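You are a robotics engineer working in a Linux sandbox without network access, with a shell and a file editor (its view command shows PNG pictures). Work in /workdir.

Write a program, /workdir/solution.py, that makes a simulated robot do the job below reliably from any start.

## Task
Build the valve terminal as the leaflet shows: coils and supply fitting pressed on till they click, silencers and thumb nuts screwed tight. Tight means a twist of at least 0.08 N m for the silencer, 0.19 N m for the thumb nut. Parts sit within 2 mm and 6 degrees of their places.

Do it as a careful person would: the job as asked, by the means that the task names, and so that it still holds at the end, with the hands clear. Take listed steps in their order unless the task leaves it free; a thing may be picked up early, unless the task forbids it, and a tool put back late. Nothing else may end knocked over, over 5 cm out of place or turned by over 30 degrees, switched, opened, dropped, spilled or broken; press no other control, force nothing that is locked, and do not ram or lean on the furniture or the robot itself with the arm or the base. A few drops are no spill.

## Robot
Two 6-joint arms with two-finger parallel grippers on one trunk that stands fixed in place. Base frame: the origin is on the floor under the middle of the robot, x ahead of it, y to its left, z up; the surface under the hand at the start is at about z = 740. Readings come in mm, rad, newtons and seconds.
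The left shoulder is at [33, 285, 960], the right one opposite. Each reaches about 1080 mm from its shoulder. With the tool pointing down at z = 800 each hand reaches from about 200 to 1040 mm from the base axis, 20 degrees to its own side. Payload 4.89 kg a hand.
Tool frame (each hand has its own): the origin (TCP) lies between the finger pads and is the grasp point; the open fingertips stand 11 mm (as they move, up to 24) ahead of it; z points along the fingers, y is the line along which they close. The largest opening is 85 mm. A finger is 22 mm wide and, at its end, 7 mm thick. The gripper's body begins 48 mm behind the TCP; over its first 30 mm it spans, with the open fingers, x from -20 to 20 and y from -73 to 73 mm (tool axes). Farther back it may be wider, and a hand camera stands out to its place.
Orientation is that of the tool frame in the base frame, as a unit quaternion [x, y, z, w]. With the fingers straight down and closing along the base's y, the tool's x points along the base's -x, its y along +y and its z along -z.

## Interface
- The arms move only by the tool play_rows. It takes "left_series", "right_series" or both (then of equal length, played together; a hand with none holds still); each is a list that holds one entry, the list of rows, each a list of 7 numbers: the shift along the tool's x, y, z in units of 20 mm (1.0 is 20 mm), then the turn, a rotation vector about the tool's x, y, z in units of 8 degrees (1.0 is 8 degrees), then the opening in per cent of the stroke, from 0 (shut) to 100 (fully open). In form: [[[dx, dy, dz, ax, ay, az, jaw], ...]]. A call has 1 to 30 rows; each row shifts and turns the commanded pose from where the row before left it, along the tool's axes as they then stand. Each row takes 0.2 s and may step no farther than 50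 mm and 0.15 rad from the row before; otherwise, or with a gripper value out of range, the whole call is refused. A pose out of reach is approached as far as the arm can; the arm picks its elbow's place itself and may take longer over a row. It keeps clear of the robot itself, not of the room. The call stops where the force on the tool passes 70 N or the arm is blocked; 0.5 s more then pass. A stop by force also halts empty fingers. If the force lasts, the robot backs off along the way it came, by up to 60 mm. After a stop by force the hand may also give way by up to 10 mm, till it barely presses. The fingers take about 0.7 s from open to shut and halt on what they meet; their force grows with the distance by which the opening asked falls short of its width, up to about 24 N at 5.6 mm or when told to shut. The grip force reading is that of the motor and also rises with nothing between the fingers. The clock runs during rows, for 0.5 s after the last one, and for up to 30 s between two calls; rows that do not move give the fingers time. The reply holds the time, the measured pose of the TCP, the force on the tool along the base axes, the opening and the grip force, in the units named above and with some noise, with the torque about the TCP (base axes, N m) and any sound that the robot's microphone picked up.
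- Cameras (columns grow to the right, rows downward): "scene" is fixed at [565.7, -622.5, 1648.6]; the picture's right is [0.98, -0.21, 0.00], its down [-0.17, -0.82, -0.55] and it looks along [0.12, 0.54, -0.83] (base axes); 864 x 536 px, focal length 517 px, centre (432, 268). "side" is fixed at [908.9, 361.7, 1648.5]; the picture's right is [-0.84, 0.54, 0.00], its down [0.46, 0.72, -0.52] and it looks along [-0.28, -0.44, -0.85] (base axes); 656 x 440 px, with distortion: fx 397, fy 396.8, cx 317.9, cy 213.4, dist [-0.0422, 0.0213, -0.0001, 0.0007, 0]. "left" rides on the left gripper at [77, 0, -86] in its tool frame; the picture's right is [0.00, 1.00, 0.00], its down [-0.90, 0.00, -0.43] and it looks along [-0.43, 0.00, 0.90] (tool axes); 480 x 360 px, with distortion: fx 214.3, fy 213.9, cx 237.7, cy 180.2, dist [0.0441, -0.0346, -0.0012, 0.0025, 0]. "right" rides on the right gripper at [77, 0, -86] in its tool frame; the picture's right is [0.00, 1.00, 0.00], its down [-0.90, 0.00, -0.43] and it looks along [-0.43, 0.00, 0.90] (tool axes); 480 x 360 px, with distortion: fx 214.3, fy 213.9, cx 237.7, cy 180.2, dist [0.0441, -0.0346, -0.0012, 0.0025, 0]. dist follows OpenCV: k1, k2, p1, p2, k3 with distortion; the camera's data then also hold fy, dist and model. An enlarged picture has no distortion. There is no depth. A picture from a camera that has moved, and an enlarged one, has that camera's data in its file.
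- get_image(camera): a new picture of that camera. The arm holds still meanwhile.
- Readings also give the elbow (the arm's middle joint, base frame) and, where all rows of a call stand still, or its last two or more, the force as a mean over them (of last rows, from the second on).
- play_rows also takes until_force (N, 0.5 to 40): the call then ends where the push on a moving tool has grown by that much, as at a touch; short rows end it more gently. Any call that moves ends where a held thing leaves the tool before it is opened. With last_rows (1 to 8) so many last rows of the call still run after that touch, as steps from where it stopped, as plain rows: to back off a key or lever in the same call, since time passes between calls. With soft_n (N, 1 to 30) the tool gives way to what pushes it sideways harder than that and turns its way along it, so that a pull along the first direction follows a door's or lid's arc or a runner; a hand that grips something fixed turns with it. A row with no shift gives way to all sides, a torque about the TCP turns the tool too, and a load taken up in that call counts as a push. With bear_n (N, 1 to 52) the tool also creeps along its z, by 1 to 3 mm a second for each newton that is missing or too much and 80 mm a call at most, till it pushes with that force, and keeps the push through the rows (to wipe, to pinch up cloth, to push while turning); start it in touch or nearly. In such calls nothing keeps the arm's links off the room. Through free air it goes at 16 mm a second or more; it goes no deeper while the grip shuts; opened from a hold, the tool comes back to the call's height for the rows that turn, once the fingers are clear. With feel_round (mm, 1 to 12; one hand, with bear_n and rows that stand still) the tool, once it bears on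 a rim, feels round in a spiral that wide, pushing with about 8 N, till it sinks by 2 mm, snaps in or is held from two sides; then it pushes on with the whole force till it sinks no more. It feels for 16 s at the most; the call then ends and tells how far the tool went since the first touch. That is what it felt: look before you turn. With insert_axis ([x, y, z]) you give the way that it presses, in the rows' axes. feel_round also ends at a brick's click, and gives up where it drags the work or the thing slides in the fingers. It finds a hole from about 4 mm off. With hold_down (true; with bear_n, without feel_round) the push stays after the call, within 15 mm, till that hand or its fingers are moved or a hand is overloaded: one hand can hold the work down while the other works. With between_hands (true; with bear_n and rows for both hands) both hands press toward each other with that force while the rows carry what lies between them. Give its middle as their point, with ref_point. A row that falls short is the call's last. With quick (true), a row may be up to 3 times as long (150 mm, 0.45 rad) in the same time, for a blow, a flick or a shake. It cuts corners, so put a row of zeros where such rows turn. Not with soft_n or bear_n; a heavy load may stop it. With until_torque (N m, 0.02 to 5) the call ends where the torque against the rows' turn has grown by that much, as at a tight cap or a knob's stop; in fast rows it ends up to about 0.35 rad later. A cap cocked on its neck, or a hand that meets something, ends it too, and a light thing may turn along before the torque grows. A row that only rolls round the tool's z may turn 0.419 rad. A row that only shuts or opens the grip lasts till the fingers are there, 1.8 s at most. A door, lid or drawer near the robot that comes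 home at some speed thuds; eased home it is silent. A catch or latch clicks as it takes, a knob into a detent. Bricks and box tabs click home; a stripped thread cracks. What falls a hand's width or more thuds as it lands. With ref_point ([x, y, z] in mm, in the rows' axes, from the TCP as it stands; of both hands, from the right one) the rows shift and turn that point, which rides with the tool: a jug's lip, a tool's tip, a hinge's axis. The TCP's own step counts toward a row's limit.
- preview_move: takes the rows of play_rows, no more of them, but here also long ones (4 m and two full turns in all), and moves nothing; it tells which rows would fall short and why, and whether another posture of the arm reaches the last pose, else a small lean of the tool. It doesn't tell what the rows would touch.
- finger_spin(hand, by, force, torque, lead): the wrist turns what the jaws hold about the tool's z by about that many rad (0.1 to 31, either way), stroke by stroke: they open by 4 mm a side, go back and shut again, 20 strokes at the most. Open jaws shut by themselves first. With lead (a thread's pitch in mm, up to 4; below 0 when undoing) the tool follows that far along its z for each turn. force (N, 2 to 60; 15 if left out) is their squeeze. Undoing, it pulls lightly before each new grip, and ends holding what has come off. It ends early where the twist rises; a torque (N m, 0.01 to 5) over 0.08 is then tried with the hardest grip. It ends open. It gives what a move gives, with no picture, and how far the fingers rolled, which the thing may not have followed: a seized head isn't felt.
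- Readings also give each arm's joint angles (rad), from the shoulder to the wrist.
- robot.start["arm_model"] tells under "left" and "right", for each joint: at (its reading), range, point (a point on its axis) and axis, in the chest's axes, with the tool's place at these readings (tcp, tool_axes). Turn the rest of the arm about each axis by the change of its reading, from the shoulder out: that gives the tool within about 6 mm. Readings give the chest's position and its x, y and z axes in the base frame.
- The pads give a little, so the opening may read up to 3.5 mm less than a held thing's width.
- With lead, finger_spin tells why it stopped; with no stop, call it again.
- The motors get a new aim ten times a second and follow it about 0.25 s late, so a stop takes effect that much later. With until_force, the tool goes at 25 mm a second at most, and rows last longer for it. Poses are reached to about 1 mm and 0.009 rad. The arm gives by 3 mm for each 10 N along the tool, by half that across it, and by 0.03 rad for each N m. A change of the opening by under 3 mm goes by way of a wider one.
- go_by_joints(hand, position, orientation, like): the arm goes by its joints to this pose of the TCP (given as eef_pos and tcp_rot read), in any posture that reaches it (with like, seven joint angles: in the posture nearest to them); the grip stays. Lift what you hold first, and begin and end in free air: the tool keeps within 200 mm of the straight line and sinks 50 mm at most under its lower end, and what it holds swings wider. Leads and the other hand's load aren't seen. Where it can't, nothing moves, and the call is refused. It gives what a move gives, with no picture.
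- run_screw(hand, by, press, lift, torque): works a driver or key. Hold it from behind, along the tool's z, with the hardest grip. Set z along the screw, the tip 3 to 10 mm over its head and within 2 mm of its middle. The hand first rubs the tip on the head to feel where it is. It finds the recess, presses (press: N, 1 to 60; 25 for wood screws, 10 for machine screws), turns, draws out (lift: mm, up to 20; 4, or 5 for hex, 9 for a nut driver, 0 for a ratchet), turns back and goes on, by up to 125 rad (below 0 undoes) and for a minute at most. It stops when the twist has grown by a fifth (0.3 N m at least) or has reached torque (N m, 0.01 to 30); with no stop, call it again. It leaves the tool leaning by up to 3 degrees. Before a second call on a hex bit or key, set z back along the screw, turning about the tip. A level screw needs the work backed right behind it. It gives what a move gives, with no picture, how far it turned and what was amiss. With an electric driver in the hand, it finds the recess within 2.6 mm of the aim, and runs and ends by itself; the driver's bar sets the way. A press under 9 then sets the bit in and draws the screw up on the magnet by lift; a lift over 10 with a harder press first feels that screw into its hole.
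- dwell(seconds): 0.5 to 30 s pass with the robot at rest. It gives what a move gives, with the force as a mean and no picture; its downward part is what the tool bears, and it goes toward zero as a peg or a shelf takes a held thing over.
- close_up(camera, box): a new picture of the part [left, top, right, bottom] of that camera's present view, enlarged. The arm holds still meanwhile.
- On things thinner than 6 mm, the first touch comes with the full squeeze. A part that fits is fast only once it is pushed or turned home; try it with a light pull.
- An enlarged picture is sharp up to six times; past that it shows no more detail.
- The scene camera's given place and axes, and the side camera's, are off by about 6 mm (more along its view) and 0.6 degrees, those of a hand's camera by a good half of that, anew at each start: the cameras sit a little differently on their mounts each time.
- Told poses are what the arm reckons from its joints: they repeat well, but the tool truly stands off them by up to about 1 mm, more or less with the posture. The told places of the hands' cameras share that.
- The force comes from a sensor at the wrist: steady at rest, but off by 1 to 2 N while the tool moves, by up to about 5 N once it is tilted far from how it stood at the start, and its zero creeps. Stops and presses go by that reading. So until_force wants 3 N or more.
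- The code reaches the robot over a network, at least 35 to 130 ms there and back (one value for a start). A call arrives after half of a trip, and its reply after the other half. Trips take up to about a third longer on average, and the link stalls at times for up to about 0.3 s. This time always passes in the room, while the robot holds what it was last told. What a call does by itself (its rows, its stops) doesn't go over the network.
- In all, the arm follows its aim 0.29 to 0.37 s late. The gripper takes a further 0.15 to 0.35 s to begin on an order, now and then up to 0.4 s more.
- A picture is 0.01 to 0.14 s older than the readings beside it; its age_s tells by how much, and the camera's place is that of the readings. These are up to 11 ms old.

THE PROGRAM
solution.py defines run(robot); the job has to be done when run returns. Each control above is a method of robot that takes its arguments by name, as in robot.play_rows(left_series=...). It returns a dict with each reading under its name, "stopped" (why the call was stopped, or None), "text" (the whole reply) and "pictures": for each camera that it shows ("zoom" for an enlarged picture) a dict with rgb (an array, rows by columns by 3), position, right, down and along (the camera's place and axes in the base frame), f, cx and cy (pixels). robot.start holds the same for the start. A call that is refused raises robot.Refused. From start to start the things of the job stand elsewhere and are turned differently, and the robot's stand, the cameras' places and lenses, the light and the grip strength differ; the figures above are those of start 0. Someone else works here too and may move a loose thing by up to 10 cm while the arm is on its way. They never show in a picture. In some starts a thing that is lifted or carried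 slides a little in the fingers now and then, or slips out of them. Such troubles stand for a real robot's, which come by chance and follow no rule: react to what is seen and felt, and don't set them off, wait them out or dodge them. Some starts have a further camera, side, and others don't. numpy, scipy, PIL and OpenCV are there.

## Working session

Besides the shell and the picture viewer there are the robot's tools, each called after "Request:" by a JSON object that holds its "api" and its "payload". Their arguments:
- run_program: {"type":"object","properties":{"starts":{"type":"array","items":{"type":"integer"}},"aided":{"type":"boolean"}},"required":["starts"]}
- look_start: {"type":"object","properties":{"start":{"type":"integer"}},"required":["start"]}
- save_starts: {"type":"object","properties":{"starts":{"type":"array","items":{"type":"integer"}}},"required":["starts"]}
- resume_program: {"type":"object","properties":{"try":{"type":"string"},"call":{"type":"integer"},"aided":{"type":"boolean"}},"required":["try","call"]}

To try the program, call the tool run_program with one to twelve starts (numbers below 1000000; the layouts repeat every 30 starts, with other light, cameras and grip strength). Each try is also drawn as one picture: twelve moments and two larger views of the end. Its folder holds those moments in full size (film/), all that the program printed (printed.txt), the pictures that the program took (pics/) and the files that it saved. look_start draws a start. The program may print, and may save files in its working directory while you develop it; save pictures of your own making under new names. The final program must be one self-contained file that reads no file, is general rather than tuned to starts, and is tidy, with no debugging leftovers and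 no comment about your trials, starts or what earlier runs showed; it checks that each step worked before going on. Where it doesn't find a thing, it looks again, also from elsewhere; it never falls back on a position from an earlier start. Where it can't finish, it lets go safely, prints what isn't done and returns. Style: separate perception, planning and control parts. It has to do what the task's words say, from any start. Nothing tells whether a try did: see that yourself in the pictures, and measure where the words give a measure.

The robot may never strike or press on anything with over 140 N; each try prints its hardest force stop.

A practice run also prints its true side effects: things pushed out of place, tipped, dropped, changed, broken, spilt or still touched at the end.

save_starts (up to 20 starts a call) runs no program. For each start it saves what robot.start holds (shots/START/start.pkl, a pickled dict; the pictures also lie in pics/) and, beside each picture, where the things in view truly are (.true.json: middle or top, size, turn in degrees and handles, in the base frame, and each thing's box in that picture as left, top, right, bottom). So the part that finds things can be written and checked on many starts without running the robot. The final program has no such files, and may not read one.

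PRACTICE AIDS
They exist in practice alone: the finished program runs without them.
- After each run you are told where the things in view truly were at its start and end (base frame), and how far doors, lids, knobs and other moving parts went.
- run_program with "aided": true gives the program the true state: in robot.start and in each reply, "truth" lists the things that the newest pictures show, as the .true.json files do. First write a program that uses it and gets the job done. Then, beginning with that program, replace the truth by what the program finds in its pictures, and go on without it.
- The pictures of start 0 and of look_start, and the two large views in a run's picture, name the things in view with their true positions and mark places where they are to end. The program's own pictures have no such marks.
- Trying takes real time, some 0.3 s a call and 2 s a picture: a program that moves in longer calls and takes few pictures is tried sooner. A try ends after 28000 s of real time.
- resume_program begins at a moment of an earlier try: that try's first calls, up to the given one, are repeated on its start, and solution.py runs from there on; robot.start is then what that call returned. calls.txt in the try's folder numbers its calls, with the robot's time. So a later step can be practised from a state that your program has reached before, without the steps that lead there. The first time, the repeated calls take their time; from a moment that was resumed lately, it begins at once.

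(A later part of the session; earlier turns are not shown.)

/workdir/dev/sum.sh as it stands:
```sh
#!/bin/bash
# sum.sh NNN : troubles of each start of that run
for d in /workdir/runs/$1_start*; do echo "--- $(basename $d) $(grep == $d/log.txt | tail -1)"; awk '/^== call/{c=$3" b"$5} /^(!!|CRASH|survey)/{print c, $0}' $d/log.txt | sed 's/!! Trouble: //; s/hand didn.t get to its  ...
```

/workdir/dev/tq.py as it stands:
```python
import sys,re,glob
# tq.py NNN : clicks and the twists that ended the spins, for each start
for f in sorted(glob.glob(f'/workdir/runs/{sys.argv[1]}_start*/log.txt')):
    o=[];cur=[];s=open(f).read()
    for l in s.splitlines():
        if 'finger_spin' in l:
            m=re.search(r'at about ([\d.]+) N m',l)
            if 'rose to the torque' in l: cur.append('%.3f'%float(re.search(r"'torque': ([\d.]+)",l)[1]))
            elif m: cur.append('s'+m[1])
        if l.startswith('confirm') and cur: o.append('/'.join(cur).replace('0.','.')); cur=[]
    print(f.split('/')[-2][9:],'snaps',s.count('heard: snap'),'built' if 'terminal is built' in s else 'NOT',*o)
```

Request:
{"api": "run_program", "payload": {"starts": [250,251,252,253,254,255,257,259,260,261,262,263]}}

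```text
start 250: the program ran to its end; ended at 1649 s after 491 calls; force stops 0; side effects: none; picture: runs/049_start250/film.png
truly, at the start (base frame, mm): seal plate middle [548.0, 320.0, 749.0], turned -90.0 degrees; blue valve middle [760.0, 17.0, 760.0], turned -12.0 degrees; seal plate middle [556.0, 248.0, 753.0], turned -88.0 degrees; red valve middle [661.0, 264.0, 760.0], turned -142.0 degrees; seal plate middle [529.0, 181.0, 753.0], turned -90.0 degrees; gold valve middle [625.0, 143.0, 760.0], turned 173.0 degrees; seal plate middle [511.0, 116.0, 742.0], turned -99.0 degrees; blue valve middle [477.0, 305.0, 760.0], turned 177.0 degrees; clamp bar middle [505.0, -64.0, 750.0], turned -99.0 degrees; solenoid coil middle [563.0, -148.0, 754.0], turned 96.0 degrees; solenoid coil middle [829.0, -432.0, 754.0], turned -131.0 degrees; solenoid coil middle [727.0, -229.0, 754.0], turned 34.0 degrees; solenoid coil middle [790.0, -312.0, 754.0], turned 24.0 degrees; silencer middle [727.0, -362.0, 761.0], turned 89.0 degrees; thumb nut middle [638.0, -260.0, 747.0], turned 8.0 degrees; silencer middle [691.0, -334.0, 761.0], turned 82.0 degrees
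truly, at the end (base frame, mm): seal plate middle [672.0, -112.0, 766.0], turned -90.0 degrees; blue valve middle [686.0, 2.0, 789.0], turned -89.0 degrees; seal plate middle [672.0, 2.0, 766.0], turned -90.0 degrees; red valve middle [687.0, -36.0, 789.0], turned -90.0 degrees; seal plate middle [672.0, -74.0, 766.0], turned -90.0 degrees; gold valve middle [686.0, -74.0, 789.0], turned -89.0 degrees; seal plate middle [672.0, -36.0, 766.0], turned -90.0 degrees; blue valve middle [686.0, -112.0, 789.0], turned -90.0 degrees; clamp bar middle [670.0, -54.0, 802.0], turned -90.0 degrees; solenoid coil middle [718.0, -73.0, 797.0], turned -89.0 degrees; solenoid coil middle [718.0, 2.0, 797.0], turned -90.0 degrees; solenoid coil middle [718.0, -112.0, 797.0], turned -90.0 degrees; solenoid coil middle [719.0, -36.0, 797.0], turned -90.0 degrees; silencer middle [700.0, -192.0, 785.0], turned 91.0 degrees; thumb nut middle [670.0, -155.0, 812.0], turned -43.0 degrees; silencer middle [700.0, 82.0, 785.0], turned 39.0 degrees

start 251: the program ran to its end; ended at 1345 s after 482 calls; force stops 0; side effects: none; picture: runs/049_start251/film.png
truly, at the start (base frame, mm): seal plate middle [637.0, 384.0, 742.0], turned -71.0 degrees; blue valve middle [792.0, 334.0, 760.0], turned -177.0 degrees; seal plate middle [526.0, 423.0, 752.0], turned -89.0 degrees; red valve middle [692.0, 491.0, 760.0], turned 156.0 degrees; seal plate middle [579.0, 247.0, 742.0], turned -62.0 degrees; gold valve middle [582.0, 140.0, 760.0], turned 166.0 degrees; seal plate middle [527.0, 303.0, 752.0], turned -88.0 degrees; blue valve middle [871.0, 409.0, 760.0], turned -8.0 degrees; clamp bar middle [533.0, 95.0, 754.0], turned -90.0 degrees; solenoid coil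 middle [588.0, 4.0, 754.0], turned 177.0 degrees; solenoid coil middle [676.0, -237.0, 754.0], turned -109.0 degrees; solenoid coil middle [657.0, -130.0, 754.0], turned -124.0 degrees; solenoid coil middle [781.0, -32.0, 754.0], turned -138.0 degrees; silencer middle [588.0, -107.0, 761.0], turned -170.0 degrees; thumb nut middle [578.0, 56.0, 747.0], turned -165.0 degrees; silencer middle [567.0, -267.0, 761.0], turned 17.0 degrees
truly, at the end (base frame, mm): seal plate middle [672.0, 114.0, 766.0], turned -91.0 degrees; blue valve middle [686.0, 38.0, 789.0], turned -90.0 degrees; seal plate middle [672.0, 38.0, 766.0], turned -90.0 degrees; red valve middle [686.0, 114.0, 789.0], turned -89.0 degrees; seal plate middle [672.0, 152.0, 766.0], turned -90.0 degrees; gold valve middle [686.0, 76.0, 789.0], turned -90.0 degrees; seal plate middle [672.0, 76.0, 766.0], turned -90.0 degrees; blue valve middle [686.0, 152.0, 789.0], turned -90.0 degrees; clamp bar middle [670.0, 96.0, 802.0], turned -90.0 degrees; solenoid coil middle [718.0, 38.0, 797.0], turned -90.0 degrees; solenoid coil middle [719.0, 76.0, 797.0], turned -90.0 degrees; solenoid coil middle [718.0, 152.0, 797.0], turned -90.0 degrees; solenoid coil middle [718.0, 114.0, 797.0], turned -89.0 degrees; silencer middle [700.0, 232.0, 785.0], turned -165.0 degrees; thumb nut middle [670.0, 195.0, 812.0], turned 129.0 degrees; silencer middle [700.0, -42.0, 785.0], turned 34.0 degrees

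start 252: the program ran to its end; ended at 1533 s after 462 calls; force stops 0; side effects: none; picture: runs/049_start252/film.png
truly, at the start (base frame, mm): seal plate middle [796.0, 351.0, 742.0], turned -109.0 degrees; blue valve middle [917.0, 95.0, 760.0], turned 174.0 degrees; seal plate middle [703.0, 394.0, 753.0], turned -106.0 degrees; red valve middle [855.0, 416.0, 760.0], turned -71.0 degrees; seal plate middle [805.0, 297.0, 742.0], turned -91.0 degrees; gold valve middle [768.0, 201.0, 760.0], turned -7.0 degrees; seal plate middle [682.0, 211.0, 744.0], turned -71.0 degrees; blue valve middle [971.0, 378.0, 760.0], turned -82.0 degrees; clamp bar middle [661.0, 34.0, 750.0], turned -101.0 degrees; solenoid coil middle [862.0, -204.0, 754.0], turned 177.0 degrees; solenoid coil middle [688.0, -108.0, 754.0], turned -78.0 degrees; solenoid coil middle [936.0, -69.0, 754.0], turned -73.0 degrees; solenoid coil middle [741.0, -36.0, 754.0], turned 29.0 degrees; silencer middle [631.0, -180.0, 761.0], turned 86.0 degrees; thumb nut middle [736.0, -255.0, 747.0], turned -58.0 degrees; silencer middle [745.0, -144.0, 761.0], turned 127.0 degrees
truly, at the end (base frame, mm): seal plate middle [822.0, 64.0, 766.0], turned -90.0 degrees; blue valve middle [836.0, -12.0, 789.0], turned -90.0 degrees; seal plate middle [822.0, 102.0, 766.0], turned -90.0 degrees; red valve middle [836.0, 64.0, 789.0], turned -90.0 degrees; seal plate middle [822.0, 26.0, 766.0], turned -90.0 degrees; gold valve middle [837.0, 25.0, 789.0], turned -90.0 degrees; seal plate middle [822.0, -12.0, 766.0], turned -90.0 degrees; blue valve middle [836.0, 102.0, 789.0], turned -90.0 degrees; clamp bar middle [819.0, 45.0, 802.0], turned -90.0 degrees; solenoid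 coil middle [868.0, -12.0, 797.0], turned -90.0 degrees; solenoid coil middle [868.0, 102.0, 797.0], turned -90.0 degrees; solenoid coil middle [869.0, 25.0, 797.0], turned -90.0 degrees; solenoid coil middle [868.0, 64.0, 797.0], turned -90.0 degrees; silencer middle [850.0, 182.0, 785.0], turned 86.0 degrees; thumb nut middle [820.0, -55.0, 812.0], turned -66.0 degrees; silencer middle [850.0, -92.0, 785.0], turned 143.0 degrees

start 253: the program ran to its end; ended at 1459 s after 516 calls; force stops 0; side effects: none; picture: runs/049_start253/film.png
truly, at the start (base frame, mm): seal plate middle [726.0, 287.0, 742.0], turned -104.0 degrees; blue valve middle [876.0, -42.0, 760.0], turned -135.0 degrees; seal plate middle [645.0, 323.0, 753.0], turned -100.0 degrees; red valve middle [744.0, 377.0, 760.0], turned -103.0 degrees; seal plate middle [695.0, 241.0, 744.0], turned -96.0 degrees; gold valve middle [831.0, 234.0, 760.0], turned -29.0 degrees; seal plate middle [627.0, 141.0, 742.0], turned -99.0 degrees; blue valve middle [702.0, 108.0, 760.0], turned 4.0 degrees; clamp bar middle [605.0, -17.0, 743.0], turned -91.0 degrees; solenoid coil middle [994.0, -269.0, 754.0], turned 45.0 degrees; solenoid coil middle [889.0, -289.0, 754.0], turned 5.0 degrees; solenoid coil middle [751.0, -247.0, 754.0], turned -114.0 degrees; solenoid coil middle [696.0, -80.0, 754.0], turned -120.0 degrees; silencer middle [805.0, -275.0, 761.0], turned -107.0 degrees; thumb nut middle [592.0, -240.0, 747.0], turned -103.0 degrees; silencer middle [670.0, 7.0, 761.0], turned -179.0 degrees
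truly, at the end (base frame, mm): seal plate middle [772.0, -24.0, 766.0], turned -90.0 degrees; blue valve middle [787.0, 52.0, 789.0], turned -89.0 degrees; seal plate middle [772.0, 14.0, 766.0], turned -90.0 degrees; red valve middle [786.0, 14.0, 789.0], turned -90.0 degrees; seal plate middle [772.0, -62.0, 766.0], turned -90.0 degrees; gold valve middle [786.0, -24.0, 789.0], turned -89.0 degrees; seal plate middle [772.0, 52.0, 766.0], turned -90.0 degrees; blue valve middle [787.0, -62.0, 789.0], turned -90.0 degrees; clamp bar middle [770.0, -6.0, 802.0], turned -90.0 degrees; solenoid coil middle [819.0, -62.0, 797.0], turned -90.0 degrees; solenoid coil middle [818.0, -23.0, 797.0], turned -89.0 degrees; solenoid coil middle [818.0, 14.0, 797.0], turned -90.0 degrees; solenoid coil middle [819.0, 52.0, 797.0], turned -90.0 degrees; silencer middle [800.0, -142.0, 785.0], turned -89.0 degrees; thumb nut middle [770.0, -105.0, 812.0], turned -91.0 degrees; silencer middle [800.0, 132.0, 785.0], turned 170.0 degrees

start 254: the program ran to its end; ended at 1638 s after 546 calls; force stops 0; side effects: none; picture: runs/049_start254/film.png
truly, at the start (base frame, mm): seal plate middle [678.0, 373.0, 748.0], turned -89.0 degrees; blue valve middle [860.0, 240.0, 760.0], turned 127.0 degrees; seal plate middle [693.0, 315.0, 753.0], turned -94.0 degrees; red valve middle [860.0, 380.0, 760.0], turned -142.0 degrees; seal plate middle [697.0, 242.0, 753.0], turned -92.0 degrees; gold valve middle [957.0, 207.0, 760.0], turned -12.0 degrees; seal plate middle [704.0, 136.0, 742.0], turned -122.0 degrees; blue valve middle [774.0, 333.0, 760.0], turned -178.0 degrees; clamp bar middle [737.0, -104.0, 743.0], turned -94.0 degrees; solenoid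 coil middle [855.0, -349.0, 754.0], turned -95.0 degrees; solenoid coil middle [1051.0, -181.0, 754.0], turned -97.0 degrees; solenoid coil middle [837.0, -304.0, 754.0], turned -79.0 degrees; solenoid coil middle [669.0, -140.0, 754.0], turned 43.0 degrees; silencer middle [771.0, -281.0, 761.0], turned 166.0 degrees; thumb nut middle [857.0, -254.0, 747.0], turned 83.0 degrees; silencer middle [966.0, 17.0, 761.0], turned 21.0 degrees
truly, at the end (base frame, mm): seal plate middle [822.0, -62.0, 766.0], turned -90.0 degrees; blue valve middle [836.0, -62.0, 789.0], turned -90.0 degrees; seal plate middle [822.0, 52.0, 766.0], turned -90.0 degrees; red valve middle [837.0, 14.0, 789.0], turned -89.0 degrees; seal plate middle [822.0, 14.0, 766.0], turned -90.0 degrees; gold valve middle [836.0, -24.0, 789.0], turned -90.0 degrees; seal plate middle [822.0, -24.0, 766.0], turned -90.0 degrees; blue valve middle [837.0, 52.0, 789.0], turned -90.0 degrees; clamp bar middle [819.0, -6.0, 802.0], turned -90.0 degrees; solenoid coil middle [868.0, -24.0, 797.0], turned -90.0 degrees; solenoid coil middle [868.0, -62.0, 797.0], turned -90.0 degrees; solenoid coil middle [869.0, 14.0, 797.0], turned -89.0 degrees; solenoid coil middle [869.0, 52.0, 797.0], turned -90.0 degrees; silencer middle [850.0, 132.0, 785.0], turned 154.0 degrees; thumb nut middle [820.0, 95.0, 812.0], turned -13.0 degrees; silencer middle [850.0, -142.0, 785.0], turned 25.0 degrees

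start 255: the program ran to its end; ended at 764 s after 312 calls; force stops 0; side effects: none; picture: runs/049_start255/film.png
truly, at the start (base frame, mm): seal plate middle [750.0, 283.0, 742.0], turned -96.0 degrees; blue valve middle [809.0, 116.0, 760.0], turned 58.0 degrees; seal plate middle [669.0, 225.0, 752.0], turned -93.0 degrees; red valve middle [620.0, 41.0, 760.0], turned -97.0 degrees; seal plate middle [654.0, 179.0, 753.0], turned -87.0 degrees; gold valve middle [951.0, 230.0, 760.0], turned -71.0 degrees; seal plate middle [624.0, 121.0, 751.0], turned -84.0 degrees; blue valve middle [783.0, 201.0, 760.0], turned -81.0 degrees; clamp bar middle [600.0, -103.0, 743.0], turned -86.0 degrees; solenoid coil middle [875.0, -66.0, 754.0], turned 173.0 degrees; solenoid coil middle [880.0, -375.0, 754.0], turned -7.0 degrees; solenoid coil middle [697.0, -203.0, 754.0], turned 143.0 degrees; solenoid coil middle [905.0, -456.0, 754.0], turned -100.0 degrees; silencer middle [905.0, -111.0, 761.0], turned -132.0 degrees; thumb nut middle [671.0, -68.0, 747.0], turned 27.0 degrees; silencer middle [883.0, -151.0, 761.0], turned -44.0 degrees
truly, at the end (base frame, mm): seal plate middle [772.0, -87.0, 766.0], turned -90.0 degrees; blue valve middle [786.0, -48.0, 789.0], turned -90.0 degrees; seal plate middle [772.0, -124.0, 766.0], turned -90.0 degrees; red valve middle [787.0, -86.0, 789.0], turned -90.0 degrees; seal plate middle [772.0, -48.0, 766.0], turned -90.0 degrees; gold valve middle [787.0, -124.0, 789.0], turned -90.0 degrees; seal plate middle [772.0, -162.0, 766.0], turned -90.0 degrees; blue valve middle [782.0, 206.0, 750.0], turned 50.0 degrees; clamp bar middle [600.0, -103.0, 743.0], turned -86.0 degrees; solenoid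 coil middle [875.0, -66.0, 754.0], turned 173.0 degrees; solenoid coil middle [880.0, -375.0, 754.0], turned -7.0 degrees; solenoid coil middle [697.0, -203.0, 754.0], turned 143.0 degrees; solenoid coil middle [905.0, -456.0, 754.0], turned -100.0 degrees; silencer middle [800.0, -242.0, 785.0], turned -144.0 degrees; thumb nut middle [671.0, -68.0, 747.0], turned 27.0 degrees; silencer middle [800.0, 32.0, 785.0], turned -26.0 degrees

start 257: the program ran to its end; ended at 1390 s after 469 calls; force stops 0; side effects: none; picture: runs/049_start257/film.png
truly, at the start (base frame, mm): seal plate middle [640.0, 440.0, 753.0], turned -92.0 degrees; blue valve middle [766.0, 449.0, 760.0], turned -152.0 degrees; seal plate middle [656.0, 402.0, 753.0], turned -93.0 degrees; red valve middle [867.0, 308.0, 760.0], turned 76.0 degrees; seal plate middle [752.0, 340.0, 742.0], turned -67.0 degrees; gold valve middle [896.0, 200.0, 760.0], turned 11.0 degrees; seal plate middle [606.0, 255.0, 742.0], turned -77.0 degrees; blue valve middle [1002.0, 480.0, 760.0], turned -112.0 degrees; clamp bar middle [658.0, 110.0, 754.0], turned -95.0 degrees; solenoid coil middle [912.0, -235.0, 754.0], turned 4.0 degrees; solenoid coil middle [696.0, -197.0, 754.0], turned -56.0 degrees; solenoid coil middle [884.0, -160.0, 754.0], turned 120.0 degrees; solenoid coil middle [698.0, -93.0, 754.0], turned -101.0 degrees; silencer middle [848.0, -117.0, 761.0], turned 167.0 degrees; thumb nut middle [877.0, 67.0, 747.0], turned -29.0 degrees; silencer middle [680.0, -50.0, 761.0], turned -11.0 degrees
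truly, at the end (base frame, mm): seal plate middle [772.0, 152.0, 766.0], turned -90.0 degrees; blue valve middle [786.0, 152.0, 789.0], turned -89.0 degrees; seal plate middle [772.0, 114.0, 766.0], turned -90.0 degrees; red valve middle [786.0, 114.0, 789.0], turned -89.0 degrees; seal plate middle [772.0, 76.0, 766.0], turned -90.0 degrees; gold valve middle [786.0, 76.0, 789.0], turned -90.0 degrees; seal plate middle [772.0, 38.0, 766.0], turned -90.0 degrees; blue valve middle [786.0, 38.0, 789.0], turned -90.0 degrees; clamp bar middle [770.0, 95.0, 802.0], turned -90.0 degrees; solenoid coil middle [818.0, 76.0, 797.0], turned -91.0 degrees; solenoid coil middle [818.0, 115.0, 797.0], turned -89.0 degrees; solenoid coil middle [818.0, 38.0, 797.0], turned -90.0 degrees; solenoid coil middle [818.0, 153.0, 797.0], turned -89.0 degrees; silencer middle [800.0, -42.0, 785.0], turned -175.0 degrees; thumb nut middle [770.0, -5.0, 812.0], turned -64.0 degrees; silencer middle [800.0, 232.0, 785.0], turned 22.0 degrees

start 259: the program ran to its end; ended at 1519 s after 519 calls; force stops 0; side effects: none; picture: runs/049_start259/film.png
truly, at the start (base frame, mm): seal plate middle [670.0, 422.0, 748.0], turned -81.0 degrees; blue valve middle [742.0, 119.0, 760.0], turned -157.0 degrees; seal plate middle [793.0, 349.0, 742.0], turned -87.0 degrees; red valve middle [800.0, 419.0, 760.0], turned -64.0 degrees; seal plate middle [672.0, 319.0, 751.0], turned -85.0 degrees; gold valve middle [874.0, 230.0, 760.0], turned -109.0 degrees; seal plate middle [695.0, 245.0, 753.0], turned -80.0 degrees; blue valve middle [964.0, 352.0, 760.0], turned -125.0 degrees; clamp bar middle [679.0, 30.0, 754.0], turned -92.0 degrees; solenoid coil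 middle [726.0, -327.0, 754.0], turned -16.0 degrees; solenoid coil middle [855.0, -309.0, 754.0], turned 175.0 degrees; solenoid coil middle [633.0, -80.0, 754.0], turned 119.0 degrees; solenoid coil middle [1031.0, -289.0, 754.0], turned 66.0 degrees; silencer middle [731.0, -82.0, 761.0], turned -116.0 degrees; thumb nut middle [875.0, -167.0, 747.0], turned -18.0 degrees; silencer middle [940.0, -219.0, 761.0], turned -63.0 degrees
truly, at the end (base frame, mm): seal plate middle [822.0, -12.0, 766.0], turned -90.0 degrees; blue valve middle [836.0, 102.0, 789.0], turned -89.0 degrees; seal plate middle [822.0, 64.0, 766.0], turned -90.0 degrees; red valve middle [837.0, 64.0, 789.0], turned -89.0 degrees; seal plate middle [822.0, 25.0, 766.0], turned -90.0 degrees; gold valve middle [837.0, 26.0, 789.0], turned -90.0 degrees; seal plate middle [822.0, 102.0, 766.0], turned -90.0 degrees; blue valve middle [837.0, -12.0, 789.0], turned -90.0 degrees; clamp bar middle [820.0, 45.0, 802.0], turned -90.0 degrees; solenoid coil middle [869.0, 65.0, 797.0], turned -89.0 degrees; solenoid coil middle [869.0, 26.0, 797.0], turned -90.0 degrees; solenoid coil middle [868.0, 102.0, 797.0], turned -90.0 degrees; solenoid coil middle [869.0, -13.0, 797.0], turned -90.0 degrees; silencer middle [850.0, 182.0, 785.0], turned -128.0 degrees; thumb nut middle [820.0, 145.0, 812.0], turned -25.0 degrees; silencer middle [850.0, -92.0, 785.0], turned -45.0 degrees

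start 260: the program ran to its end; ended at 1394 s after 473 calls; force stops 0; side effects: none; picture: runs/049_start260/film.png
truly, at the start (base frame, mm): seal plate middle [598.0, 345.0, 753.0], turned -90.0 degrees; blue valve middle [829.0, 89.0, 760.0], turned 161.0 degrees; seal plate middle [598.0, 295.0, 753.0], turned -90.0 degrees; red valve middle [521.0, 286.0, 760.0], turned 178.0 degrees; seal plate middle [598.0, 245.0, 753.0], turned -90.0 degrees; gold valve middle [559.0, 421.0, 760.0], turned 67.0 degrees; seal plate middle [598.0, 195.0, 753.0], turned -90.0 degrees; blue valve middle [760.0, 353.0, 760.0], turned 4.0 degrees; clamp bar middle [583.0, -5.0, 754.0], turned -90.0 degrees; solenoid coil middle [665.0, -268.0, 754.0], turned -63.0 degrees; solenoid coil middle [650.0, -94.0, 754.0], turned -3.0 degrees; solenoid coil middle [851.0, -8.0, 754.0], turned 40.0 degrees; solenoid coil middle [533.0, -273.0, 754.0], turned -145.0 degrees; silencer middle [832.0, -178.0, 761.0], turned 169.0 degrees; thumb nut middle [705.0, -359.0, 747.0], turned 134.0 degrees; silencer middle [864.0, -313.0, 761.0], turned 106.0 degrees
truly, at the end (base frame, mm): seal plate middle [722.0, -24.0, 766.0], turned -90.0 degrees; blue valve middle [736.0, 52.0, 789.0], turned -89.0 degrees; seal plate middle [722.0, -62.0, 766.0], turned -90.0 degrees; red valve middle [736.0, 14.0, 789.0], turned -89.0 degrees; seal plate middle [722.0, 14.0, 766.0], turned -90.0 degrees; gold valve middle [737.0, -24.0, 789.0], turned -90.0 degrees; seal plate middle [722.0, 52.0, 766.0], turned -90.0 degrees; blue valve middle [736.0, -62.0, 789.0], turned -90.0 degrees; clamp bar middle [720.0, -6.0, 802.0], turned -90.0 degrees; solenoid coil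 middle [768.0, 53.0, 797.0], turned -89.0 degrees; solenoid coil middle [768.0, 15.0, 797.0], turned -89.0 degrees; solenoid coil middle [768.0, -62.0, 797.0], turned -90.0 degrees; solenoid coil middle [769.0, -24.0, 797.0], turned -90.0 degrees; silencer middle [750.0, 132.0, 785.0], turned 129.0 degrees; thumb nut middle [720.0, -105.0, 812.0], turned 128.0 degrees; silencer middle [750.0, -142.0, 785.0], turned 95.0 degrees

start 261: the program ran to its end; ended at 1588 s after 496 calls; force stops 0; side effects: none; picture: runs/049_start261/film.png
truly, at the start (base frame, mm): seal plate middle [596.0, 370.0, 744.0], turned -98.0 degrees; blue valve middle [752.0, -55.0, 760.0], turned 179.0 degrees; seal plate middle [672.0, 219.0, 742.0], turned -87.0 degrees; red valve middle [694.0, 342.0, 760.0], turned 163.0 degrees; seal plate middle [543.0, 283.0, 753.0], turned -91.0 degrees; gold valve middle [787.0, 85.0, 760.0], turned -33.0 degrees; seal plate middle [599.0, 150.0, 742.0], turned -56.0 degrees; blue valve middle [769.0, 242.0, 760.0], turned -26.0 degrees; clamp bar middle [525.0, -21.0, 754.0], turned -81.0 degrees; solenoid coil middle [751.0, -346.0, 754.0], turned 82.0 degrees; solenoid coil middle [611.0, -237.0, 754.0], turned 113.0 degrees; solenoid coil middle [591.0, -101.0, 754.0], turned -152.0 degrees; solenoid coil middle [917.0, -270.0, 754.0], turned -72.0 degrees; silencer middle [669.0, -209.0, 761.0], turned 19.0 degrees; thumb nut middle [689.0, -282.0, 747.0], turned 119.0 degrees; silencer middle [749.0, -249.0, 761.0], turned 112.0 degrees
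truly, at the end (base frame, mm): seal plate middle [672.0, -62.0, 766.0], turned -90.0 degrees; blue valve middle [687.0, 52.0, 789.0], turned -90.0 degrees; seal plate middle [672.0, 14.0, 766.0], turned -90.0 degrees; red valve middle [687.0, 14.0, 789.0], turned -89.0 degrees; seal plate middle [672.0, -24.0, 766.0], turned -90.0 degrees; gold valve middle [687.0, -24.0, 789.0], turned -89.0 degrees; seal plate middle [672.0, 52.0, 766.0], turned -90.0 degrees; blue valve middle [687.0, -62.0, 789.0], turned -90.0 degrees; clamp bar middle [670.0, -5.0, 802.0], turned -90.0 degrees; solenoid coil middle [719.0, -24.0, 797.0], turned -89.0 degrees; solenoid coil middle [719.0, 14.0, 797.0], turned -90.0 degrees; solenoid coil middle [719.0, 51.0, 797.0], turned -91.0 degrees; solenoid coil middle [719.0, -62.0, 797.0], turned -90.0 degrees; silencer middle [700.0, 132.0, 785.0], turned -23.0 degrees; thumb nut middle [670.0, 95.0, 812.0], turned 41.0 degrees; silencer middle [700.0, -142.0, 785.0], turned 54.0 degrees

start 262: the program ran to its end; ended at 1386 s after 473 calls; force stops 0; side effects: none; picture: runs/049_start262/film.png
truly, at the start (base frame, mm): seal plate middle [621.0, 302.0, 752.0], turned -95.0 degrees; blue valve middle [702.0, 190.0, 760.0], turned 35.0 degrees; seal plate middle [578.0, 263.0, 752.0], turned -90.0 degrees; red valve middle [761.0, 341.0, 760.0], turned -178.0 degrees; seal plate middle [637.0, 96.0, 742.0], turned -66.0 degrees; gold valve middle [532.0, 41.0, 760.0], turned -164.0 degrees; seal plate middle [599.0, 172.0, 753.0], turned -94.0 degrees; blue valve middle [786.0, 210.0, 760.0], turned 168.0 degrees; clamp bar middle [643.0, -97.0, 743.0], turned -93.0 degrees; solenoid coil middle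 [687.0, -399.0, 754.0], turned -13.0 degrees; solenoid coil middle [869.0, -41.0, 754.0], turned 149.0 degrees; solenoid coil middle [675.0, -308.0, 754.0], turned -71.0 degrees; solenoid coil middle [772.0, -327.0, 754.0], turned -20.0 degrees; silencer middle [667.0, -236.0, 761.0], turned 70.0 degrees; thumb nut middle [839.0, -285.0, 747.0], turned -95.0 degrees; silencer middle [828.0, -198.0, 761.0], turned -165.0 degrees
truly, at the end (base frame, mm): seal plate middle [722.0, -74.0, 766.0], turned -90.0 degrees; blue valve middle [737.0, -113.0, 789.0], turned -90.0 degrees; seal plate middle [722.0, -112.0, 766.0], turned -90.0 degrees; red valve middle [736.0, -36.0, 789.0], turned -90.0 degrees; seal plate middle [722.0, -36.0, 766.0], turned -90.0 degrees; gold valve middle [736.0, -74.0, 789.0], turned -89.0 degrees; seal plate middle [722.0, 2.0, 766.0], turned -90.0 degrees; blue valve middle [736.0, 2.0, 789.0], turned -89.0 degrees; clamp bar middle [720.0, -56.0, 802.0], turned -90.0 degrees; solenoid coil middle [768.0, -74.0, 797.0], turned -89.0 degrees; solenoid coil middle [769.0, -113.0, 797.0], turned -90.0 degrees; solenoid coil middle [768.0, 2.0, 797.0], turned -90.0 degrees; solenoid coil middle [768.0, -36.0, 797.0], turned -90.0 degrees; silencer middle [750.0, -192.0, 785.0], turned 57.0 degrees; thumb nut middle [720.0, 45.0, 812.0], turned 179.0 degrees; silencer middle [750.0, 82.0, 785.0], turned 154.0 degrees

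start 263: the program ran to its end; ended at 1628 s after 588 calls; force stops 0; side effects: none; picture: runs/049_start263/film.png
truly, at the start (base frame, mm): seal plate middle [832.0, 460.0, 742.0], turned -101.0 degrees; blue valve middle [640.0, 405.0, 760.0], turned -4.0 degrees; seal plate middle [793.0, 378.0, 742.0], turned -128.0 degrees; red valve middle [924.0, 256.0, 760.0], turned 152.0 degrees; seal plate middle [707.0, 237.0, 742.0], turned -97.0 degrees; gold valve middle [625.0, 225.0, 760.0], turned 161.0 degrees; seal plate middle [690.0, 302.0, 753.0], turned -88.0 degrees; blue valve middle [939.0, 56.0, 760.0], turned 7.0 degrees; clamp bar middle [748.0, 18.0, 743.0], turned -85.0 degrees; solenoid coil middle [1061.0, -159.0, 754.0], turned 151.0 degrees; solenoid coil middle [888.0, -26.0, 754.0], turned 76.0 degrees; solenoid coil middle [650.0, -142.0, 754.0], turned -15.0 degrees; solenoid coil middle [777.0, -181.0, 754.0], turned 22.0 degrees; silencer middle [852.0, -284.0, 761.0], turned 157.0 degrees; thumb nut middle [914.0, -127.0, 747.0], turned 27.0 degrees; silencer middle [726.0, -162.0, 761.0], turned 30.0 degrees
truly, at the end (base frame, mm): seal plate middle [822.0, 38.0, 766.0], turned -90.0 degrees; blue valve middle [836.0, 152.0, 789.0], turned -90.0 degrees; seal plate middle [822.0, 152.0, 766.0], turned -90.0 degrees; red valve middle [836.0, 114.0, 789.0], turned -90.0 degrees; seal plate middle [822.0, 76.0, 766.0], turned -90.0 degrees; gold valve middle [836.0, 76.0, 789.0], turned -89.0 degrees; seal plate middle [822.0, 114.0, 766.0], turned -90.0 degrees; blue valve middle [836.0, 38.0, 789.0], turned -90.0 degrees; clamp bar middle [819.0, 95.0, 802.0], turned -90.0 degrees; solenoid coil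 middle [868.0, 76.0, 797.0], turned -89.0 degrees; solenoid coil middle [868.0, 38.0, 797.0], turned -90.0 degrees; solenoid coil middle [868.0, 152.0, 797.0], turned -90.0 degrees; solenoid coil middle [868.0, 114.0, 797.0], turned -90.0 degrees; silencer middle [850.0, -42.0, 785.0], turned 121.0 degrees; thumb nut middle [820.0, -5.0, 812.0], turned 21.0 degrees; silencer middle [850.0, 232.0, 785.0], turned 18.0 degrees
```

```bash
cd /workdir; dev/sum.sh 049 30 | cut -c1-200 | head -150; cd dev; python tq.py 049
```

```text
--- 049_start250 == call 490 built 18 sim 1645s real 2227s cpu 96s
490 b18 !! The valve terminal is built.
--- 049_start251 == call 481 built 18 sim 1340s real 1866s cpu 74s
197 b6 the fingers missed the seal plate
481 b18 !! The valve terminal is built.
--- 049_start252 == call 461 built 18 sim 1528s real 2103s cpu 77s
 survey 18 gold valve[768. 201. 760.]t0s0.50
461 b18 !! The valve terminal is built.
--- 049_start253 == call 515 built 18 sim 1454s real 1882s cpu 77s
515 b18 !! The valve terminal is built.
--- 049_start254 == call 545 built 18 sim 1633s real 2079s cpu 139s
545 b18 !! The valve terminal is built.
--- 049_start255 == call 310 built 10 sim 758s real 1036s cpu 59s
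211 b7 the left : the held thing left the tool)
288 b10 the left : the arm was blocked (arm near the robot's body))
295 b10 the left hand didn't get to its place (it fell short)
304 b10 the left hand didn't get to its place (it fell short)
304 b10 the left hand didn't get to its place (it fell short)
304 b10 the left hand didn't get to its place (it fell short)
304 b10 the left hand didn't get to its place (it fell short)
304 b10 the left hand didn't get to its place (it fell short)
304 b10 !! Giving up: the hand can't get clear
310 b10 !! While clearing up: the left hand didn't get to its place (it fell short)
310 b10 !! Not done: blue valve, coil, coil, coil, coil, clamp bar, thumb nut, thumb nut.
--- 049_start257 == call 468 built 18 sim 1385s real 1866s cpu 75s
468 b18 !! The valve terminal is built.
--- 049_start259 == call 518 built 18 sim 1514s real 2086s cpu 90s
189 b6 the fingers missed the seal plate
518 b18 !! The valve terminal is built.
--- 049_start260 == call 472 built 18 sim 1390s real 1833s cpu 72s
472 b18 !! The valve terminal is built.
--- 049_start261 == call 495 built 18 sim 1583s real 2039s cpu 78s
314 b12 the fingers missed the coil
495 b18 !! The valve terminal is built.
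--- 049_start262 == call 472 built 18 sim 1381s real 1814s cpu 92s
472 b18 !! The valve terminal is built.
--- 049_start263 == call 587 built 18 sim 1623s real 2109s cpu 104s
374 b12 the fingers missed the coil
443 b14 the left : the held thing left the tool)
587 b18 !! The valve terminal is built.
250 snaps 5 built .090/.135 .090/.135 .200/.220 .200/.220
251 snaps 5 built .090/.135 .090/.135 .200/.245 .200/.245
252 snaps 5 built .090/.135 .090/.135 .200/.245 .200/.220
253 snaps 5 built .090/.135 .090/.135 .200/.245 .200/.245
254 snaps 5 built .090/.135 .090/.135 .200/.245 .200/.245
255 snaps 1 NOT .090/.135 .090/.135
257 snaps 5 built .090/.135 .090/.135 .200/.245 .200/.245
259 snaps 5 built .090/.135 .090/.135 .200/.245 .200/.245
260 snaps 5 built .090/.135 .090/.135 .200/.245 .200/.245
261 snaps 5 built .090/.135 .090/.135 .200/.245 .200/.245
262 snaps 5 built .090/.135 .090/.135 .200/.245 .200/.245
263 snaps 5 built .090/.135 .090/.135 .200/.245 .200/.245
```

```bash
cd /workdir; ls runs/049_start255 | head -50; grep -n "== call" runs/049_start255/log.txt | tail -15
```

```text
calls.txt
d000_views.pkl
d001_look.jpg
d001_look.pkl
d002_hold.jpg
d002_hold.pkl
d003_base.jpg
d004_base.jpg
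d005_done.jpg
d005_done.pkl
d006_look.jpg
d006_look.pkl
d007_hold.jpg
d007_hold.pkl
d008_base.jpg
d009_base.jpg
d010_done.jpg
d010_done.pkl
d011_look.jpg
d011_look.pkl
d012_hold.jpg
d012_hold.pkl
d013_base.jpg
d014_base.jpg
d015_done.jpg
d015_done.pkl
d016_look.jpg
d016_look.pkl
d017_hold.jpg
d017_hold.pkl
d018_base.jpg
d019_base.jpg
d020_done.jpg
d020_done.pkl
d021_look.jpg
d021_look.pkl
d022_hold.jpg
d022_hold.pkl
d023_base.jpg
d024_base.jpg
d025_done.jpg
d025_done.pkl
d026_look.jpg
d026_look.pkl
d027_hold.jpg
d027_hold.pkl
d028_base.jpg
d029_base.jpg
d030_done.jpg
d030_done.pkl
29:== call 56 built 0 sim 90s real 211s cpu 19s
52:== call 76 built 1 sim 136s real 267s cpu 21s
85:== call 106 built 2 sim 277s real 440s cpu 26s
113:== call 131 built 3 sim 405s real 597s cpu 29s
136:== call 151 built 4 sim 441s real 642s cpu 32s
158:== call 170 built 5 sim 474s real 686s cpu 34s
181:== call 190 built 6 sim 509s real 731s cpu 35s
205:== call 211 built 7 sim 549s real 797s cpu 47s
223:== call 227 built 7 sim 592s real 841s cpu 49s
246:== call 247 built 8 sim 627s real 885s cpu 51s
271:== call 269 built 9 sim 668s real 933s cpu 53s
293:== call 288 built 10 sim 704s real 978s cpu 55s
301:== call 295 built 10 sim 723s real 998s cpu 56s
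311:== call 304 built 10 sim 746s real 1024s cpu 59s
324:== call 310 built 10 sim 758s real 1036s cpu 59s
```

```bash
cd /workdir; awk '/== call 288/{f=1} f' runs/049_start255/log.txt | cut -c1-260 | head -120; tail -60 runs/049_start255/calls.txt | cut -c1-200
```

```text
== call 288 built 10 sim 704s real 978s cpu 55s
   #289 711s l 24  [768.  203.8 821.8] F [ 2.2 -1.5  0.6] Tz 0.2 w 85.1 
   #290 712s l 4 {'until_force': 8} [767.9 203.7 818.5] F [ 2.3 -1.1  0.6] Tz 0.2 w 85.1 stops so far: 1 / stopped in row 3: the arm was blocked (arm near the robot's body); the commanded pose is now the measured one
!! Trouble: the left hand didn't get to its place (stopped in row 3 (left hand): the arm was blocked (arm near the robot's body))
   #291 714s l 5 {'until_force': 25} [767.8 203.5 858.5] F [ 2.6 -0.8 -0.1] Tz 0.21 w 85.1 stops so far: 1
   #292 719s l 18  [775.2 194.6 926.3] F [ 0.  -0.3 -0.3] Tz -0.05 w 85.1 stops so far: 1
   #294 723s l 18  [775.6 212.2 926. ] F [ 0.4 -0.8  0.2] Tz -0.04 w 85.1 stops so far: 1
review d54 [768. 204.] 2 0s
== call 295 built 10 sim 723s real 998s cpu 56s
   #296 728s l 8  [767.5 204.7 816.1] F [ 1.8 -0.5  0.1] Tz 0.08 w 85.1 stops so far: 1
look d55 blue valve[782. 208. 749.]t90s0.76 moved [ 0.5  0.5  0.9 -0.6  0.8 -0. ] True
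   #298 734s l 30  [767.7 204.  834.2] F [ 2.1 -0.5  0.6] Tz 0.13 w 85.1 left hand out of reach, approached as far as the arm can: row 30 (row 30: the arm would meet the robot's body; short by 0.0 mm and 0.105 rad) / stops so far: 1
   #299 735s l 1  [767.8 204.  834.3] F [ 2.8 -0.5  0.5] Tz 0.2 w 85.1 stops so far: 1
!! Trouble: the left hand didn't get to its place (it fell short)
   #300 737s l 5 {'until_force': 25} [767.4 204.2 869.1] F [ 2.1 -0.5  0. ] Tz 0.13 w 85.1 left hand out of reach, approached as far as the arm can: row 4 (row 4: the arm would meet the robot's body; short by 6.0 mm and 0.0 rad) / stops so far: 1
   #301 742s l 17  [775.5 194.6 926.1] F [ 0.1 -0.3 -0.1] Tz -0.03 w 85.1 stops so far: 1
   #303 746s l 18  [775.4 213.1 925.9] F [-0.1 -1.  -0.2] Tz -0.04 w 85.1 stops so far: 1
review d56 [768. 204.] 2 0s
== call 304 built 10 sim 746s real 1024s cpu 59s
   #305 753s l 30  [766.9 203.1 814.4] F [ 2.3 -0.9  0.3] Tz 0.21 w 85.1 left hand out of reach, approached as far as the arm can: row 30 (row 30: the arm would meet the robot's body; short by 4.0 mm and 0.087 rad) / stops so far: 1
   #306 754s l 1  [766.9 203.1 814.3] F [ 3.  -1.1  0.6] Tz 0.28 w 85.1 stops so far: 1
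!! Trouble: the left hand didn't get to its place (it fell short)
   #307 755s l 5 {'until_force': 25} [766.9 202.8 819.9] F [ 2.6 -0.6 -0.4] Tz 0.18 w 85.1 left hand out of reach, approached as far as the arm can: row 2 (row 2: the arm would meet the robot's body; short by 7.0 mm and 0.0 rad) / stops so far: 1
!! Trouble: the left hand didn't get to its place (it fell short)
   #308 756s l 5 {'until_force': 25} [766.9 202.8 819.8] F [ 2.7 -0.8 -0.3] Tz 0.22 w 85.1 left hand out of reach, approached as far as the arm can: row 1 (row 1: the arm would meet the robot's body; short by 4.0 mm and 0.0 rad) / stops so far: 1
!! Trouble: the left hand didn't get to its place (it fell short)
   #309 757s l 5 {'until_force': 25} [766.9 202.8 819.8] F [ 2.4 -0.7 -0.6] Tz 0.17 w 85.1 left hand out of reach, approached as far as the arm can: row 1 (row 1: the arm would meet the robot's body; short by 4.0 mm and 0.0 rad) / stops so far: 1
!! Trouble: the left hand didn't get to its place (it fell short)
   #310 758s l 5 {'until_force': 25} [766.9 202.8 819.8] F [ 2.7 -0.9 -0.4] Tz 0.22 w 85.1 left hand out of reach, approached as far as the arm can: row 1 (row 1: the arm would meet the robot's body; short by 4.0 mm and 0.0 rad) / stops so far: 1
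!! Trouble: the left hand didn't get to its place (it fell short)
!! Giving up: the hand can't get clear
== call 310 built 10 sim 758s real 1036s cpu 59s
   #311 758s l 5 {'until_force': 25} [766.9 202.8 819.8] F [ 2.2 -0.7 -0.5] Tz 0.16 w 85.1 left hand out of reach, approached as far as the arm can: row 1 (row 1: the arm would meet the robot's body; short by 4.0 mm and 0.0 rad) / stops so far: 1
!! While clearing up: the left hand didn't get to its place (it fell short)
   #312 764s l 24  [ 450.3  520.3 1051. ] F [ 0.7 -0.2 -0.3] Tz -0.03 w 85.1 stops so far: 1
!! Not done: blue valve, coil, coil, coil, coil, clamp bar, thumb nut, thumb nut.
253 644.7 s play_rows
254 645.7 s play_rows
255 648.4 s play_rows
256 650.0 s play_rows
257 652.0 s play_rows
258 654.9 s play_rows
259 658.2 s play_rows
260 658.3 s close_up
261 658.6 s close_up
262 660.3 s play_rows
263 661.3 s play_rows
264 662.4 s play_rows
265 664.7 s play_rows
266 666.4 s play_rows
267 668.0 s play_rows
268 668.0 s close_up
269 668.5 s close_up
270 673.2 s play_rows
271 678.2 s play_rows
272 678.3 s close_up
273 680.2 s play_rows
274 681.8 s play_rows
275 682.9 s play_rows
276 685.5 s play_rows
277 686.8 s play_rows
278 688.9 s play_rows
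279 692.6 s play_rows
280 695.8 s play_rows
281 695.9 s close_up
282 696.2 s close_up
283 698.0 s play_rows
284 700.4 s play_rows
285 701.9 s play_rows
286 703.5 s play_rows
287 703.6 s close_up
288 704.1 s close_up
289 710.7 s play_rows
290 711.8 s play_rows
291 714.3 s play_rows
292 718.6 s play_rows
293 718.7 s close_up
294 723.0 s play_rows
295 723.1 s close_up
296 727.5 s play_rows
297 727.5 s close_up
298 734.5 s play_rows
299 735.4 s play_rows
300 737.4 s play_rows
301 741.6 s play_rows
302 741.6 s close_up
303 746.0 s play_rows
304 746.0 s close_up
305 753.2 s play_rows
306 754.0 s play_rows
307 755.1 s play_rows
308 755.9 s play_rows
309 756.8 s play_rows
310 757.6 s play_rows
311 758.5 s play_rows
312 764.0 s play_rows
```

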